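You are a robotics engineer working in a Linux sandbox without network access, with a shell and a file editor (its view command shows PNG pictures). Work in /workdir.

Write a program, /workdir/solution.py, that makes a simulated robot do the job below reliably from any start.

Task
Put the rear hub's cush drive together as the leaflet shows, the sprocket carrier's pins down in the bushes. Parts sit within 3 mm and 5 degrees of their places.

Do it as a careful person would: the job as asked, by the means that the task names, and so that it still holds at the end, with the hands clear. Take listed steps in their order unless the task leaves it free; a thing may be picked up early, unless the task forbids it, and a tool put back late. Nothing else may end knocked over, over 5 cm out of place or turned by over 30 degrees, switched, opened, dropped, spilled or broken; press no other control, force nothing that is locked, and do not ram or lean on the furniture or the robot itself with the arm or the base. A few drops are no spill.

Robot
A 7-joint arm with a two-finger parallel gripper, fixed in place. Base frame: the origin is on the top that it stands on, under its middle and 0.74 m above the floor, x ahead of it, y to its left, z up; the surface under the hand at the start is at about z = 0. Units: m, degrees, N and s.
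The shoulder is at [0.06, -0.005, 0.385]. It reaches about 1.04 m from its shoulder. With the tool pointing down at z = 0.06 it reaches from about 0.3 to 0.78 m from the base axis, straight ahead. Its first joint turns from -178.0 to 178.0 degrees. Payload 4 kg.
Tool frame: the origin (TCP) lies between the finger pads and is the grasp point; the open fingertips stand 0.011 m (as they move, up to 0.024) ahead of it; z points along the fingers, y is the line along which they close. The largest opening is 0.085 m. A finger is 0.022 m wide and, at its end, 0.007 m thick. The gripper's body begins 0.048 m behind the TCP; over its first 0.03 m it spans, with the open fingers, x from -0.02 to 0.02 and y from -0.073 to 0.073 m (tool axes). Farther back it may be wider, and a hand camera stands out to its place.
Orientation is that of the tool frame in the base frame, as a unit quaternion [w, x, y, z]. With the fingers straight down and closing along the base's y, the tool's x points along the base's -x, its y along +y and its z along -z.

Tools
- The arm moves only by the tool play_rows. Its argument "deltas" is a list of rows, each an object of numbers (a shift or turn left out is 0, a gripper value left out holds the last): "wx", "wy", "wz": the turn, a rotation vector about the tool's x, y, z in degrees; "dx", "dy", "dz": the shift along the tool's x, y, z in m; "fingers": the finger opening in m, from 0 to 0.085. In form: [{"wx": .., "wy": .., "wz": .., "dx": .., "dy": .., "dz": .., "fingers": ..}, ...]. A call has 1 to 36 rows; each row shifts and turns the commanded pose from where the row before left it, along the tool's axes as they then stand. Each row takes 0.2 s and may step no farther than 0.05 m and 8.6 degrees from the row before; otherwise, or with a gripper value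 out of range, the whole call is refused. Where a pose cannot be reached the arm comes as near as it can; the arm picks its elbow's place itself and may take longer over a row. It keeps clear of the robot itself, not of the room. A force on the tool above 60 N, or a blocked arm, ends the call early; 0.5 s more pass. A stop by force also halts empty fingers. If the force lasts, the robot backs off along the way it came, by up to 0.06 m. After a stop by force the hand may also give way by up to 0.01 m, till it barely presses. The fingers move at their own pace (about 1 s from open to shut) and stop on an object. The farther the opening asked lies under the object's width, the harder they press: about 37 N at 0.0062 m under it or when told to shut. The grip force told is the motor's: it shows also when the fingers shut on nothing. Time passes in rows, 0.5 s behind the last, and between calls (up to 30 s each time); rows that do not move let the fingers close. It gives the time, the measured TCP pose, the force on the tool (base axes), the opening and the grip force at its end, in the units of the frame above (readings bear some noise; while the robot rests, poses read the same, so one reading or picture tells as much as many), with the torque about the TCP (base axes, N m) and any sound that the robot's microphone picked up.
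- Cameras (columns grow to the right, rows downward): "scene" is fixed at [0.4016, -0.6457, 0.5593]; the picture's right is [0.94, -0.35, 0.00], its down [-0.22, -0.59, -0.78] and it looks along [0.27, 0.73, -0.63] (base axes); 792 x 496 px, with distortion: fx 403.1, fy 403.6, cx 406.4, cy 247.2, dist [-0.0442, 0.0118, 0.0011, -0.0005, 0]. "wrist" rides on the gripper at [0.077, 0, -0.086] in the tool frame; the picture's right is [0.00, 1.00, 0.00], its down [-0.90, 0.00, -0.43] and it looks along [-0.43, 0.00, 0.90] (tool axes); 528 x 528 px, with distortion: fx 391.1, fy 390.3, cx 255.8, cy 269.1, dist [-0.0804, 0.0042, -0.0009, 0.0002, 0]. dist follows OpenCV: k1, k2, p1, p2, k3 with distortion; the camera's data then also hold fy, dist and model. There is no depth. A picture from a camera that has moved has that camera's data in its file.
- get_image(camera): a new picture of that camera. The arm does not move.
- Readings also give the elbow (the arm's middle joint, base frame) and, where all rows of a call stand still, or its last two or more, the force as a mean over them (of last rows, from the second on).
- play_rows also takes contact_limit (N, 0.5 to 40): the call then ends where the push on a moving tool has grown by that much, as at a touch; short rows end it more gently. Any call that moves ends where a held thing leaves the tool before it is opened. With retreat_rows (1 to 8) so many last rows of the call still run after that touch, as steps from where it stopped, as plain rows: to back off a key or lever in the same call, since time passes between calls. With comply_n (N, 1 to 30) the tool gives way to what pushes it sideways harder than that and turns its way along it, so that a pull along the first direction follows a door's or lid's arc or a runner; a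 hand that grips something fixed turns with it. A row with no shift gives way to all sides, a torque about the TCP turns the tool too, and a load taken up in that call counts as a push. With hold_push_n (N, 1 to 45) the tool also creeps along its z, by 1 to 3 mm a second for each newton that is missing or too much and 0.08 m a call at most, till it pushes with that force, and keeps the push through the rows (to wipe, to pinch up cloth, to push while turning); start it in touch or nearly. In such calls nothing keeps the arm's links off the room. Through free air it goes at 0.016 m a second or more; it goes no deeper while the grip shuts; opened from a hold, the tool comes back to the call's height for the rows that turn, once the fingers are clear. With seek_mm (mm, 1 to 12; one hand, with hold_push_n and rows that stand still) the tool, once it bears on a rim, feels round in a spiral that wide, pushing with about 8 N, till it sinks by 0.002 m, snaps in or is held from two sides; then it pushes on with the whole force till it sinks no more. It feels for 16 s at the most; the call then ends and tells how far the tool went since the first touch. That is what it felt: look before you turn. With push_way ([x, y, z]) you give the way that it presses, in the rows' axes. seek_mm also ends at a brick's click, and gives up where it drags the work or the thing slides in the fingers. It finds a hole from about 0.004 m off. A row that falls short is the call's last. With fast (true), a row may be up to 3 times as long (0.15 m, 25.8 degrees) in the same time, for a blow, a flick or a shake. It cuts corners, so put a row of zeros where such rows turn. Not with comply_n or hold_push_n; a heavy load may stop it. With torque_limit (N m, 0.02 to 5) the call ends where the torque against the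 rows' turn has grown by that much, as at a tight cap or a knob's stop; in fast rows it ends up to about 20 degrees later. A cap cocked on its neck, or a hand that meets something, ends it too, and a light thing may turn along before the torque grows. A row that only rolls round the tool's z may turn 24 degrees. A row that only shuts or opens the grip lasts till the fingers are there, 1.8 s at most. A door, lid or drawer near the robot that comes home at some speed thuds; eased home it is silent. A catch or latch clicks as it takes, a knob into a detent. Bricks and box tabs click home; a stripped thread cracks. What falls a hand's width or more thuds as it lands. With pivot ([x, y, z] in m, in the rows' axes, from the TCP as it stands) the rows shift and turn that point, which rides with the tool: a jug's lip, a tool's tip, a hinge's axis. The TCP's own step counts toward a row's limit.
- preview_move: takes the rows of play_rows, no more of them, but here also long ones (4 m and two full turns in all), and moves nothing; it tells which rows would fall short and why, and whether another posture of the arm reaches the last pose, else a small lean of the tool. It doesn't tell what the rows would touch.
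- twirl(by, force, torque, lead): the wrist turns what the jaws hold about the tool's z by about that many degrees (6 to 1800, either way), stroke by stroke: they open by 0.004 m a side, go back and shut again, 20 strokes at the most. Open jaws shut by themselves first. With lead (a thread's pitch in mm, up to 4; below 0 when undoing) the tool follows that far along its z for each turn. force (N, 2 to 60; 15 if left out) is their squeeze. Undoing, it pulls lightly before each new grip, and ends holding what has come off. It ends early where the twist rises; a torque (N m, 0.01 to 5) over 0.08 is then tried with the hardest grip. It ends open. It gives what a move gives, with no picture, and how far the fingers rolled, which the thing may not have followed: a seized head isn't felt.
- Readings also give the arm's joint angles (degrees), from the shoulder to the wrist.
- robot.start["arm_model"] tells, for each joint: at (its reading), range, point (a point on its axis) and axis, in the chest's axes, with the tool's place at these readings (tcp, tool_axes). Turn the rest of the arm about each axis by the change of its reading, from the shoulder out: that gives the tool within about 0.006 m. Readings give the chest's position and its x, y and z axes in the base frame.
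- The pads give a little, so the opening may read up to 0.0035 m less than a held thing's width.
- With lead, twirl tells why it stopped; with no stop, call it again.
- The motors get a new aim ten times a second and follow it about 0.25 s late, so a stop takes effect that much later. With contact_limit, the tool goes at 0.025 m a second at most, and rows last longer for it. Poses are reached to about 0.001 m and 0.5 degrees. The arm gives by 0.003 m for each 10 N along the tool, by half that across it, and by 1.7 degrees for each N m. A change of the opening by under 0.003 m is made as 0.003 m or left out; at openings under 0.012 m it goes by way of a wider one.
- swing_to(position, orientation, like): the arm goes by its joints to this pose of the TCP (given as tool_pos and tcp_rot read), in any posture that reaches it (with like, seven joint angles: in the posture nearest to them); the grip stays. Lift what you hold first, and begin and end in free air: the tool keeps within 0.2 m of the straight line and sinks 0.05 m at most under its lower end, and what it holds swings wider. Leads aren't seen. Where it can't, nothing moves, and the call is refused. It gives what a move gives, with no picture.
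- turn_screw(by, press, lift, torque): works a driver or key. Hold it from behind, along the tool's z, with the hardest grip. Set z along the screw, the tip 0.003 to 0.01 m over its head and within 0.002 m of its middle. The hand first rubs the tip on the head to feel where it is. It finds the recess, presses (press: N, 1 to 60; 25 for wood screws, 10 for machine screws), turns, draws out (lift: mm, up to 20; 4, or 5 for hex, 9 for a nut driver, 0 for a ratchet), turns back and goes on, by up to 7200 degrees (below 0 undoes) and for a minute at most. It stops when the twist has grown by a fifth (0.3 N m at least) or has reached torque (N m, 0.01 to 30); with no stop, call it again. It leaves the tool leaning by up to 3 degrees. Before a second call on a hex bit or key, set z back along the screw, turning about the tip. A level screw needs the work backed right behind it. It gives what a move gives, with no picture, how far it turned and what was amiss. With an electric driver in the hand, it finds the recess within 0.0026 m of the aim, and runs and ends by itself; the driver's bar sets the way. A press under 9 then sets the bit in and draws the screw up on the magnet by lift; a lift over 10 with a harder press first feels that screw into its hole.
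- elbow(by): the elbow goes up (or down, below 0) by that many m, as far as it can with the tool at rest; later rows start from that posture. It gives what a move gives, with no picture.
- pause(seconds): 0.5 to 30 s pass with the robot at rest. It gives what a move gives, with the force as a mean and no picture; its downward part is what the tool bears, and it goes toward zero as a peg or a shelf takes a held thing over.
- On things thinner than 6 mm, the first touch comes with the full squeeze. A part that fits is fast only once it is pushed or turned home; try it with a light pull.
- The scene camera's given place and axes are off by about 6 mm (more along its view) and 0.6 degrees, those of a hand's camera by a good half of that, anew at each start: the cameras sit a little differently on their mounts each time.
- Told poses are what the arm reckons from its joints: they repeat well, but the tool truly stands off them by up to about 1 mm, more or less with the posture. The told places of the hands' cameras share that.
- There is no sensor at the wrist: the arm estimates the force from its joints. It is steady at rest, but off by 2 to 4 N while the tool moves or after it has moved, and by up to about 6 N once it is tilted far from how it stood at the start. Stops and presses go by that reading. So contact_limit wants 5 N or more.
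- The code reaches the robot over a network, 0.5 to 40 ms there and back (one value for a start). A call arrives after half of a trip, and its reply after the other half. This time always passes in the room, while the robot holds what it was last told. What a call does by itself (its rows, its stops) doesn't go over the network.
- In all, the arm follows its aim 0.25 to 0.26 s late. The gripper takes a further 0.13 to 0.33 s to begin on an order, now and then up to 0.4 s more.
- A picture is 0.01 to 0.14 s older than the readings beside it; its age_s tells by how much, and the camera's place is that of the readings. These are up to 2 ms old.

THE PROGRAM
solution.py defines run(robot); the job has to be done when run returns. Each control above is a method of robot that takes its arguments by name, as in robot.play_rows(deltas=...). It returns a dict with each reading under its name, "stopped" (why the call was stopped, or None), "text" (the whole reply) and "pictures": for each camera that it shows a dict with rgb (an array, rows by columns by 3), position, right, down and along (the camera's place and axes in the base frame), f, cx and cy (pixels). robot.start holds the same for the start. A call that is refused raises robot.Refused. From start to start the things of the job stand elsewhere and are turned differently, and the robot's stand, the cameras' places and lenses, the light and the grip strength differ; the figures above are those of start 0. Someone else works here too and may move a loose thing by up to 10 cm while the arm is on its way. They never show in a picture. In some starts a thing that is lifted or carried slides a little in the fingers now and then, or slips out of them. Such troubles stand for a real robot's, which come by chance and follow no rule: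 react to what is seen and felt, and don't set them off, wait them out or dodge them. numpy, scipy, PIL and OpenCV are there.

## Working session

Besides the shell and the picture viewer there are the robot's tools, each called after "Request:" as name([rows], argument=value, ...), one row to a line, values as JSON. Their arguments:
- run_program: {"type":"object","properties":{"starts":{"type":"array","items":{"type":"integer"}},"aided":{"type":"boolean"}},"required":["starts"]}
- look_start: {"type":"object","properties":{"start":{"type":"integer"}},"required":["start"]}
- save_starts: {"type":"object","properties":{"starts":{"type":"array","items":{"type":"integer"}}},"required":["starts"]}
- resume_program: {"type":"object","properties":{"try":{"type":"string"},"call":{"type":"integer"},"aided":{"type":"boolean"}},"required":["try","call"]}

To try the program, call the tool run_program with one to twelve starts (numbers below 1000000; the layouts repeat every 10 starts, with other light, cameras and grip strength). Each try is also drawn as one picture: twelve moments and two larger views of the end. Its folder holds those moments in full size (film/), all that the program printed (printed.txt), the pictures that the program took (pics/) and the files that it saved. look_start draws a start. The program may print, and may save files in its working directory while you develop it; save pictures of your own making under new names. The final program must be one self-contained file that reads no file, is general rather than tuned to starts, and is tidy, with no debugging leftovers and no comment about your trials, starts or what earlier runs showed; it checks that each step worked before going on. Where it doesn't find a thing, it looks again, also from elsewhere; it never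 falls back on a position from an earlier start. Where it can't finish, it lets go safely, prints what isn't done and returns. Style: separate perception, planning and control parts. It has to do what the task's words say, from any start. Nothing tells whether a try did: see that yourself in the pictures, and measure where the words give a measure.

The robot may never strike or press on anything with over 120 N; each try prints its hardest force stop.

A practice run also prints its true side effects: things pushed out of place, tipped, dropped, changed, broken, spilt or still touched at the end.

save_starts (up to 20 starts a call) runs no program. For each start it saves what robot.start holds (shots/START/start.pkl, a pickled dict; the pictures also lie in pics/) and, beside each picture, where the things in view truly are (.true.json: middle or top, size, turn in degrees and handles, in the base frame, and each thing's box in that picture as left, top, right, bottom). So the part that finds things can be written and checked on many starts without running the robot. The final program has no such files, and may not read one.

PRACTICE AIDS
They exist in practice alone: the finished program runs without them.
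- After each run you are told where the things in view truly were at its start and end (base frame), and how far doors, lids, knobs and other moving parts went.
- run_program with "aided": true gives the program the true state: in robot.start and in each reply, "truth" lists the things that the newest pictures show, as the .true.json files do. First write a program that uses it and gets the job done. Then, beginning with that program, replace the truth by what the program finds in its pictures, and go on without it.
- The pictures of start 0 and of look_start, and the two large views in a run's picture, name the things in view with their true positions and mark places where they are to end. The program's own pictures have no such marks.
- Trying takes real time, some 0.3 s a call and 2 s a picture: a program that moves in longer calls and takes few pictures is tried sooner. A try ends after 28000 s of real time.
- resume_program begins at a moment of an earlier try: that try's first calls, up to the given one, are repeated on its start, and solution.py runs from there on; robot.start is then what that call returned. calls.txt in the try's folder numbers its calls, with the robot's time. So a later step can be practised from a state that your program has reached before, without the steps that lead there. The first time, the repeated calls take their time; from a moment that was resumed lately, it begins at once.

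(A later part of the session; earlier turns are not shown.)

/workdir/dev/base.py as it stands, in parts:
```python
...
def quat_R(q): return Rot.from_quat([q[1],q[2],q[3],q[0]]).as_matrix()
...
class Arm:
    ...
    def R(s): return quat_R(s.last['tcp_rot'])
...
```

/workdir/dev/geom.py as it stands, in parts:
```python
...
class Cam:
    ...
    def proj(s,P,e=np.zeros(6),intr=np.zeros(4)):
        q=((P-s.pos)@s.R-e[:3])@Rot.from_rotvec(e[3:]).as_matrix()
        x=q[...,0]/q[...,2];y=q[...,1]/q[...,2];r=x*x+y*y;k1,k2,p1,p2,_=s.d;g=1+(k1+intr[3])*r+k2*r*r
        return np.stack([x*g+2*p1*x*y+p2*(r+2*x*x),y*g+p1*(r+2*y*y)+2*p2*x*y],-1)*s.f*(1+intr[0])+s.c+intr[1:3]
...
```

```bash
cd /workdir; cat $(ls -d runs/* | tail -1)/printed.txt | grep -v -E "^(lift|over)" | sed -E 's/ \[[^]]*\]$//' | cut -c1-170
```

```text
grip 12.6 [0.3482, 0.4282, 0.0636] [-0.8  0.2  0.8] [0.  0.  0.1] F [0.1, -0.8, 2.5] M [-0.08, -0.14, -0.01] w 0.026 36.6
STOP stopped in row 11: the force on the tool changed by as much as was asked; the commanded po
in 19.8 [0.2048, 0.3805, 0.0755] [-0.2  0.5  0. ] [ 0.    0.   -0.16] F [0.4, -1.2, 0.9] M [0.07, 0.06, 0.07] w 0.026 36.5
   foot z 0.024699999999999986
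   true [0.205, 0.38, 0.043] 1 -45.0
   true [0.205, 0.38, 0.043] 0 -45.0
grip 28.7 [0.2917, 0.606, 0.0544] [-0.3  0.  -0.4] [-0.03 -0.16  0.21] F [-1.6, -0.4, 3.3] M [0.08, -0.13, 0.05] w 0.0 29.7
in 35.0 [0.2517, 0.3797, 0.0691] [-0.3 -0.3 -0.7] [0.16 0.   0.16] F [0.4, 0.9, 1.8] M [-0.2, 0.11, 0.16] w 0.0 29.8
   foot z 0.02629999999999999
   true [0.148, 0.516, 0.027] 0 43.0
   true [0.148, 0.516, 0.027] 0 43.0
grip 43.3 [0.1203, 0.6556, 0.0541] [ 0.3 -0.4 -0.7] [-0.16  0.03  0.05] F [-0.4, -0.7, 2.4] M [0.01, -0.23, 0.0] w 0.03 37.0
in 49.7 [0.2198, 0.4247, 0.0694] [ 0.28  0.   -0.4 ] [-0.16  0.16 -0.16] F [-2.6, 0.1, 1.2] M [-0.12, -0.51, 0.05] w 0.03 36.1
   foot z 0.0266
   true [0.219, 0.425, 0.042] 0 102.0
   true [0.219, 0.425, 0.039] 0 100.0
grip 57.5 [0.238, 0.651, 0.0548] [0. 0. 0.] [ 0.03  0.16 -0.04] F [-1.2, -1.0, 2.0] M [-0.03, -0.27, 0.04] w 0.03 36.7
in 63.9 [0.167, 0.4073, 0.0697] [ 0.02 -0.33 -0.1 ] [0.08 0.08 0.08] F [0.5, -0.2, 0.6] M [-0.13, -0.07, 0.13] w 0.03 36.8
   foot z 0.026899999999999993
   true [0.167, 0.408, 0.042] 0 101.0
   true [0.167, 0.408, 0.039] 0 100.0
grip 71.5 [0.1476, 0.5157, 0.0549] [-0.4 -0.3  0.1] [-0.28 -0.2   0.05] F [-0.7, 0.3, 0.8] M [-0.04, -0.18, -0.04] w 0.03 36.8
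in 77.5 [0.1671, 0.3522, 0.0695] [ 0.12 -0.17 -0.3 ] [-0.    0.16  0.08] F [-1.2, -0.1, 1.2] M [-0.1, -0.34, 0.02] w 0.03 36.7
   foot z 0.0267
   true [0.167, 0.353, 0.042] 0 63.0
   true [0.167, 0.353, 0.039] 0 65.0
grip 85.9 [0.3541, 0.5974, 0.0543] [ 0.1  0.4 -0.5] [-0.09 -0.07  0.05] F [0.8, -1.0, 2.0] M [-0.01, -0.06, 0.07] w 0.03 36.6
in 92.7 [0.2195, 0.3352, 0.0693] [-0.02 -0.1  -0.5 ] [ 0.   -0.16  0.16] F [-0.1, -0.6, -0.3] M [-0.02, -0.24, 0.17] w 0.03 37.0
   foot z 0.026499999999999996
   true [0.22, 0.335, 0.042] 0 5.0
   true [0.219, 0.335, 0.039] 0 6.0
hub 96.7 [0.2047, 0.3886, 0.122] [-0.3 -0.4 -0.6] [-0.08 -0.08  0.16] F [0.6, -0.5, 1.1] M [-0.02, -0.16, 0.12] w 0.042 0.0
hub 98.2 [0.2051, 0.3556, 0.1193] [ 0.1  -0.5  -0.67] [0.12 0.05 0.17] F [-1.4, 2.5, 2.3] M [-0.45, -0.14, 0.1] w 0.042 0.0
grip 103.3 [0.287, 0.1477, 0.0695] [ 0.  -0.3 -0.5] [0.16 0.   0.16] F [-1.1, 0.3, 2.5] M [-0.37, -0.71, -0.03] w 0.05 36.7
   true [0.205, 0.379, 0.097] 0 -162.0
STOP stopped in row 15: the force on the tool changed by as much as was asked; the commanded po
in 111.5 [0.2056, 0.379, 0.0935] [ 0.6 -1.   0. ] [ 0.    0.   -0.24] F [1.3, -0.3, -5.5] M [0.01, 0.08, 0.16] w 0.05 36.1
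   foot z 0.03549999999999999
   true [0.205, 0.379, 0.061] 0 -162.0
   true [0.205, 0.379, 0.061] 0 -162.0
grip 121.2 [0.3355, 0.4763, 0.0611] [-0.5  0.3  0.3] [ 0.04 -0.16  0.25] F [1.8, 1.9, 3.8] M [0.03, -0.04, 0.12] w 0.0308 37.0
in 127.8 [0.2047, 0.3798, 0.1115] [-0.3 -0.2 -0.3] [ 0.  0. -0.] F [-2.1, -0.5, 0.8] M [0.07, -0.49, 0.0] w 0.0308 36.7
   foot z 0.06269999999999999
   true [0.205, 0.379, 0.08] 0 -120.0
   true [0.205, 0.379, 0.08] 0 -120.0
end 131.8 [0.2045, 0.4094, 0.1668] [-0.5  -1.1  -0.95] [ 0.  0. -0.] F [0.4, -0.9, 1.7] M [0.04, 0.05, 0.06] w 0.0428 0.2
```

View /workdir/runs/007_start0/film.png

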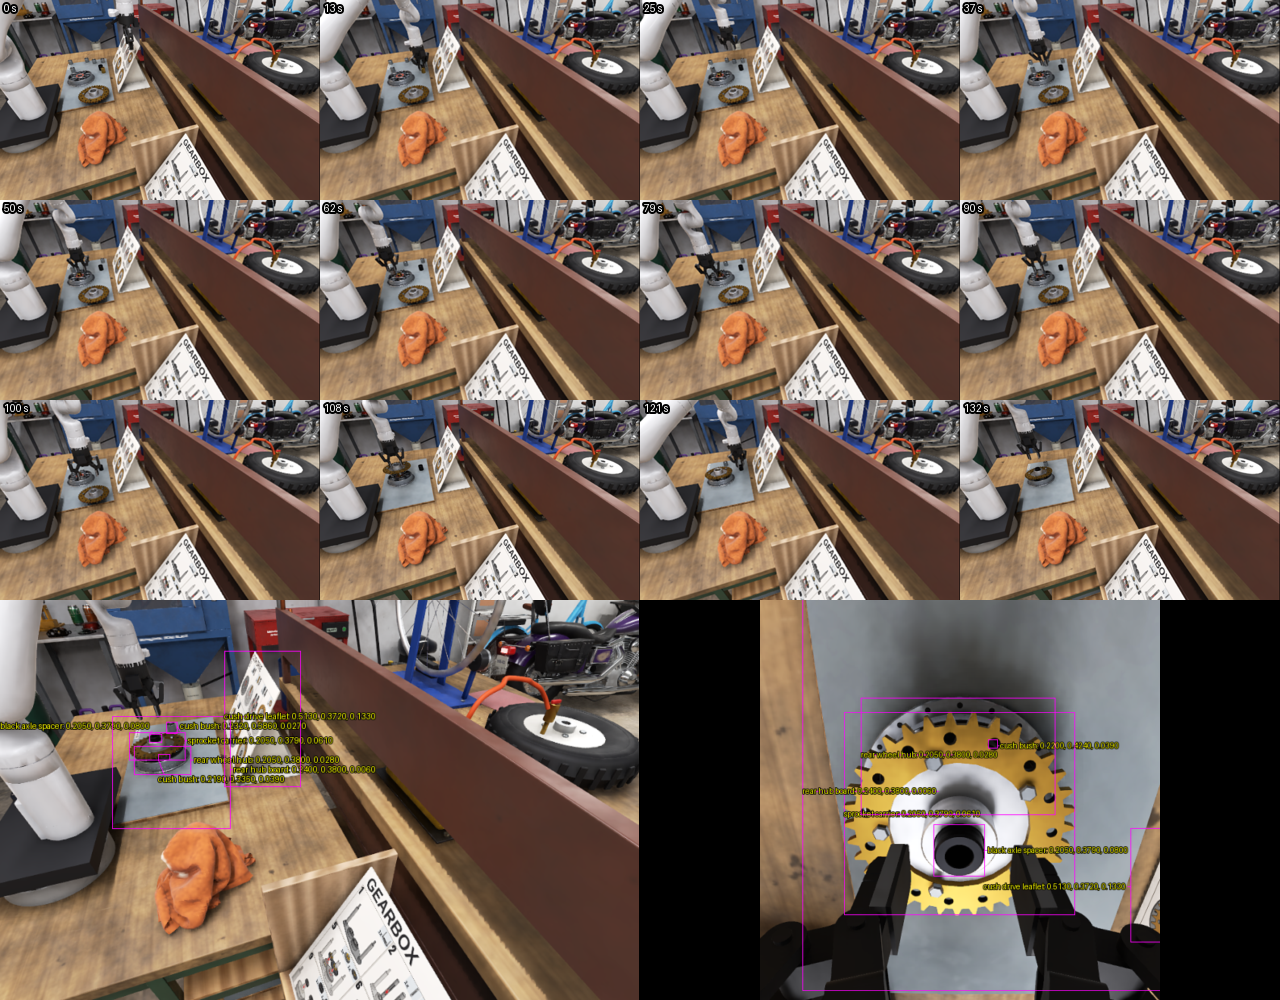

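```bash
cd /workdir; python3 -c "
import cv2,numpy as np,pickle
S=pickle.load(open('runs/007_start0/shots.pkl','rb'))
print([(i,s[0]) for i,s in enumerate(S)])
for i in (5,6,7,8):
    print(i,S[i][2]['t'],[t['centre'] for t in S[i][3] if t['name']=='cush bush'])
I=[0,2,5,6,13,15,16,36,38,39,40,43,47,48,50,51]
ims=[cv2.resize(S[i][1]['rgb'][...,::-1],(400,400)) for i in I]
cv2.imwrite('pics/m1.png',np.vstack([np.hstack(ims[i:i+4]) for i in range(0,16,4)]))
"
```

```text
[(0, 'pre'), (1, 'at'), (2, 'held'), (3, 'over'), (4, 'in'), (5, 'after'), (6, 'pre'), (7, 'at'), (8, 'held'), (9, 'over'), (10, 'in'), (11, 'after'), (12, 'pre'), (13, 'at'), (14, 'held'), (15, 'over'), (16, 'in'), (17, 'after'), (18, 'pre'), (19, 'at'), (20, 'held'), (21, 'over'), (22, 'in'), (23, 'after'), (24, 'pre'), (25, 'at'), (26, 'held'), (27, 'over'), (28, 'in'), (29, 'after'), (30, 'pre'), (31, 'at'), (32, 'held'), (33, 'over'), (34, 'in'), (35, 'after'), (36, 'hub'), (37, 'hub'), (38, 'cpre'), (39, 'cheld'), (40, 'cover'), (41, 'cover'), (42, 'cin'), (43, 'cafter'), (44, 'pre'), (45, 'at'), (46, 'held'), (47, 'over'), (48, 'in'), (49, 'after'), (50, 'end')]
5 22.6 [[0.292, 0.606, 0.027], [0.12, 0.656, 0.027], [0.238, 0.651, 0.027], [0.148, 0.516, 0.027], [0.354, 0.597, 0.027]]
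6 25.4 [[0.292, 0.606, 0.027], [0.12, 0.656, 0.027], [0.238, 0.651, 0.027], [0.148, 0.516, 0.027], [0.354, 0.597, 0.027]]
7 27.1 [[0.232, 0.586, 0.027], [0.12, 0.656, 0.027], [0.238, 0.651, 0.027], [0.148, 0.516, 0.027], [0.354, 0.597, 0.027]]
8 30.0 [[0.232, 0.586, 0.027], [0.12, 0.656, 0.027], [0.238, 0.651, 0.027], [0.148, 0.516, 0.027], [0.354, 0.597, 0.027]]Traceback (most recent call last):
  File "<string>", line 8, in <module>
    ims=[cv2.resize(S[i][1]['rgb'][...,::-1],(400,400)) for i in I]
                    ~^^^
IndexError: list index out of range
```

```bash
cd /workdir
python3 -c "
import cv2,numpy as np,pickle
S=pickle.load(open('runs/007_start0/shots.pkl','rb'))
I=[0,1,2,4,13,14,15,16,36,39,40,42,43,44,46,47]
ims=[cv2.resize(S[i][1]['rgb'][...,::-1],(400,400)) for i in I]
cv2.imwrite('pics/m1.png',np.vstack([np.hstack(ims[i:i+4]) for i in range(0,16,4)]))
"
```

```text
(no output)
```

View /workdir/pics/m1.png

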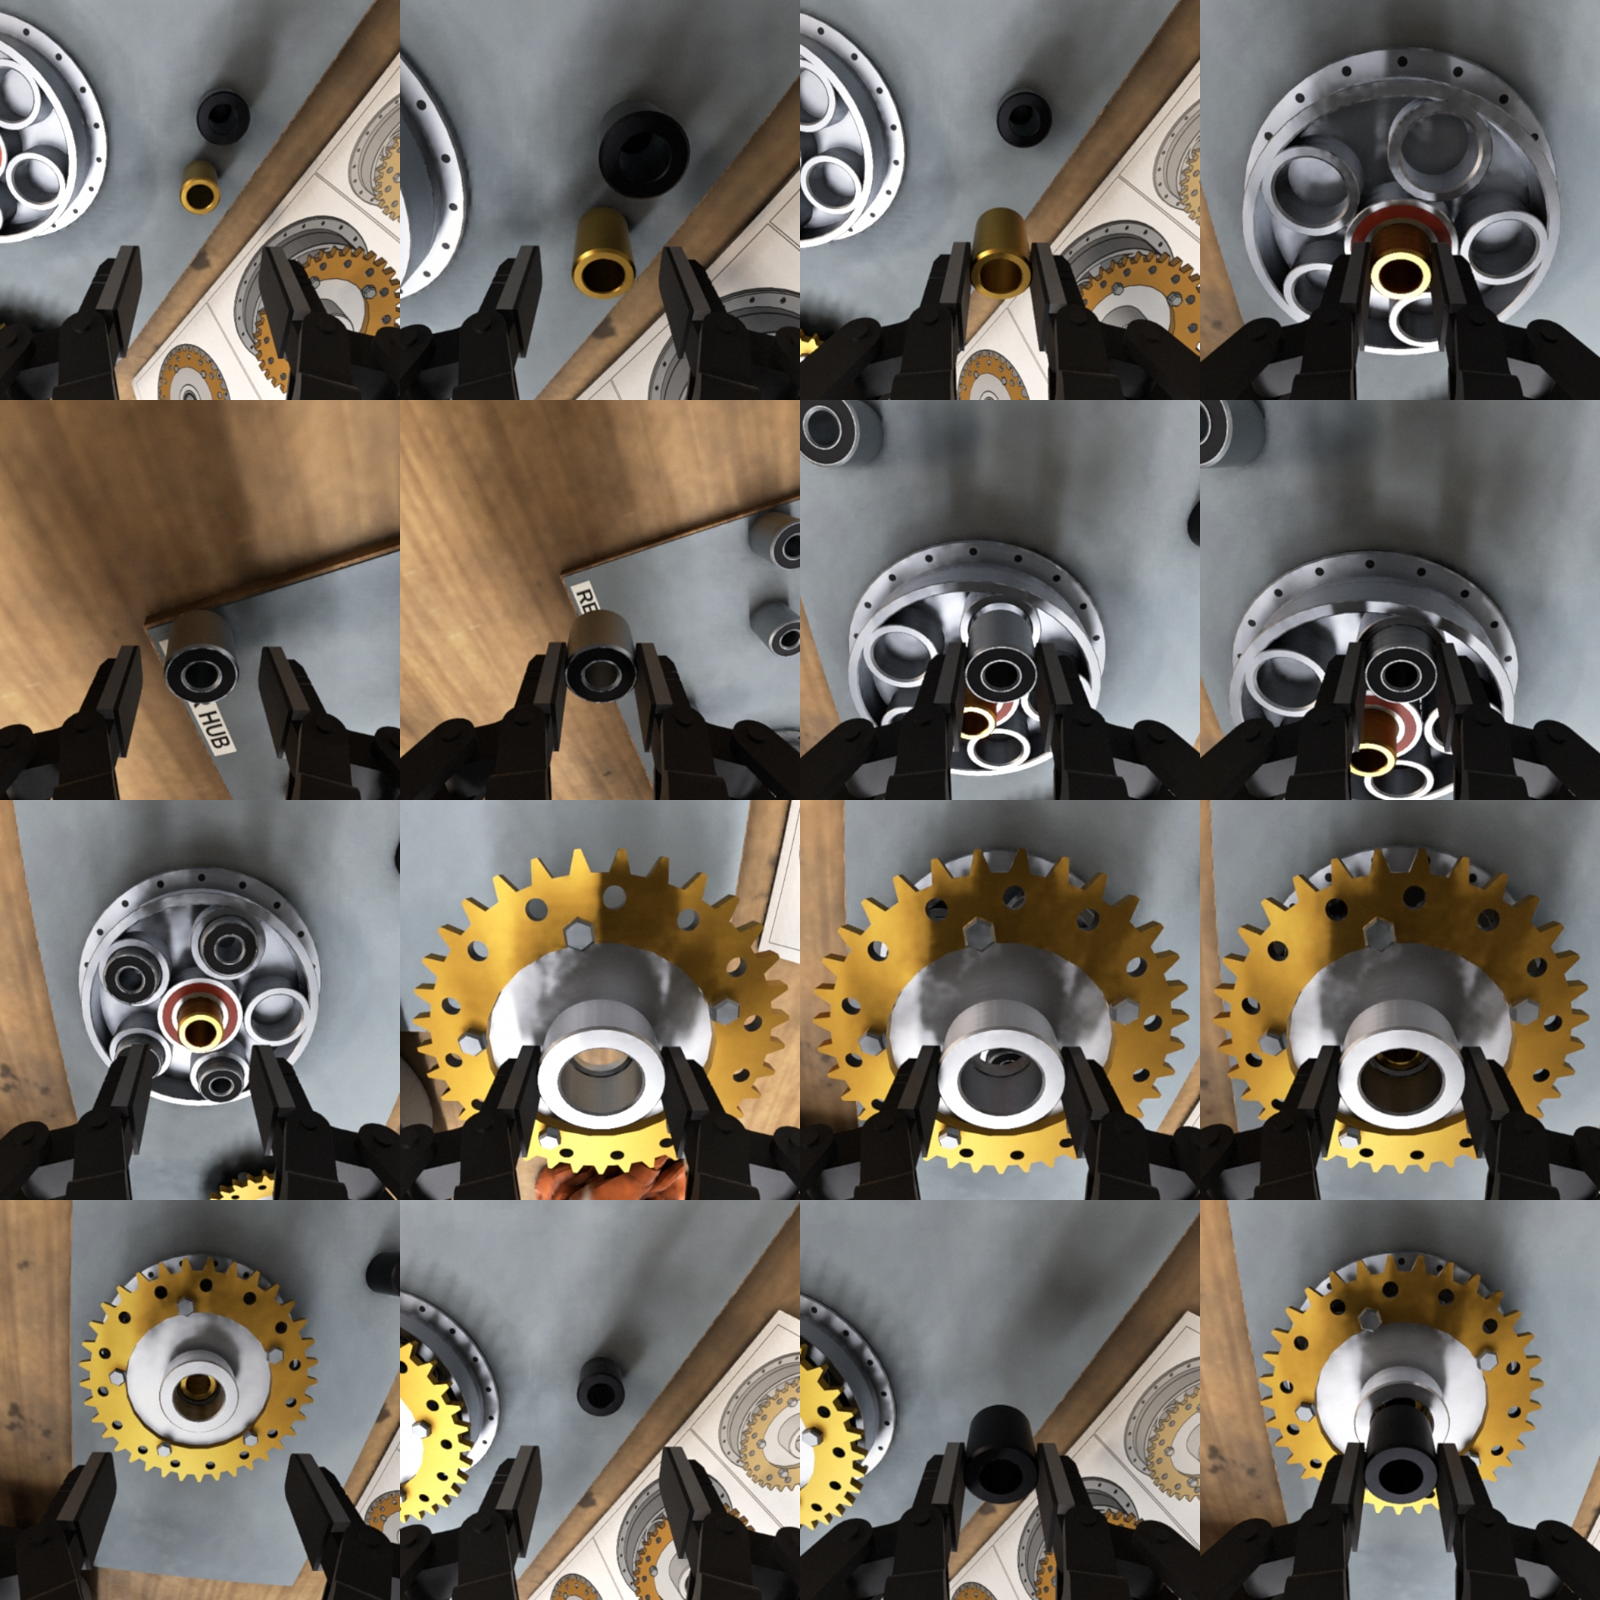

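```bash
cd /workdir; cat > dev/meas.py <<'EOF'
import sys; sys.path.insert(0,'dev')
from geom import *
from base import quat_R
def ray(c,uv):
    K=np.array([[c.f[0],0,c.c[0]],[0,c.f[1],c.c[1]],[0,0,1]]); x=cv2.undistortPoints(np.array([[uv]],float),K,np.array(c.d))[0,0]
    d=c.R@np.array([*x,1]); return d/np.linalg.norm(d)
def onz(c,uv,z): d=ray(c,uv); return np.round(c.pos+d*(z-c.pos[2])/d[2],4)
def tri(obs):
    A=0;b=0
    for c,uv in obs:
        d=ray(c,uv); M=np.eye(3)-np.outer(d,d); A=A+M; b=b+M@c.pos
    return np.round(np.linalg.solve(A,b),3)
st=lambda i:pickle.load(open(f'shots/{i}/start.pkl','rb'))
if __name__=='__main__':
    w=Cam(st(0)['pictures']['wrist']); print('foot',onz(w,(247,53),0),'top',onz(w,(221,487),.265))
    s=Cam(st(3)['pictures']['scene']); print(onz(s,(381.5,291),0),onz(s,(566,269),0),onz(s,(367,142.5),.265),onz(s,(573.5,130),.265))
    S={i:Cam(st(i)['pictures']['scene']) for i in range(10)}
    print('plate corner +x+y',tri([(S[0],(149,209)),(S[4],(424,149)),(S[5],(529,355)),(S[8],(273,156))]))
    print('plate corner -x+y',tri([(S[4],(525,165)),(S[5],(696,487)),(S[8],(388,124)),(S[9],(226,249))]))
    print('plate corner +x-y',tri([(S[0],(116,327)),(S[4],(444,41))]))
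    print('mast',tri([(S[4],(513,152)),(S[5],(655,440)),(S[8],(361,111)),(S[9],(195,273))]))
    # hand boxes
    def boxes(w):
        h=w/2; tip=np.interp(w,[.03,.05,.07,.085],[.0238,.0211,.0165,.011]); B=[]
        for sg in (1,-1):
            B+=[((-.011,.011),(sg*h,sg*(h+.008)),(tip-.02,tip)),((-.011,.011),(sg*h,sg*(h+.014)),(tip-.04,tip-.02)),((-.014,.014),(sg*h,sg*(h+.028)),(tip-.062,tip-.04)),((-.02,.02),(0,sg*(.066+h*.2)),(-.1,tip-.062))]
        B+=[((-.045,.045),(-.045,.045),(-.3,-.07)),((.062,.104),(-.016,.016),(-.12,-.078)),((.03,.085),(-.048,.048),(-.185,-.14))]
        return B
    out=[]
    D=pickle.load(open('runs/006_start12/shots.pkl','rb')); H=[s for s in D if s[0]=='hand']
    L=[(s[1],s[2]) for s in (H[0],H[3],H[5])]+[(st(i)['pictures']['scene'],st(i)) for i in (3,8,4)]
    for p,o in L:
        c=Cam(p); R=quat_R(o['tcp_rot']); t=np.array(o['tool_pos']); im=cv2.resize(p['rgb'][...,::-1],None,fx=2.5,fy=2.5)
        im=(255*(im/255.)**.6).astype(np.uint8)
        for b in boxes(o['width']):
            P=np.array([[x,y,z] for x in b[0] for y in b[1] for z in b[2]])@R.T+t
            cv2.polylines(im,[cv2.convexHull((c.proj(P)*2.5).astype(np.int32))],True,(0,255,0),1)
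        u=(c.proj(t+R@[.02,0,-.07])*2.5).astype(int); im=cv2.copyMakeBorder(im,250,250,250,250,0)
        out.append(im[u[1]:u[1]+500,u[0]:u[0]+500])
    cv2.imwrite('pics/m1.png',np.vstack([np.hstack(out[:3]),np.hstack(out[3:])]))
EOF
python3 dev/meas.py
```

```text
foot [0.4128 0.1675 0.    ] top [0.5735 0.1616 0.265 ]
[0.4795 0.6426 0.    ] [0.481  0.2155 0.    ] [0.632  0.6425 0.265 ] [0.6312 0.2183 0.265 ]
plate corner +x+y [0.125 0.205 0.095]
plate corner -x+y [-0.072  0.243  0.162]
plate corner +x-y [ 0.136 -0.128  0.091]
mast [-0.053  0.171  0.111]
```

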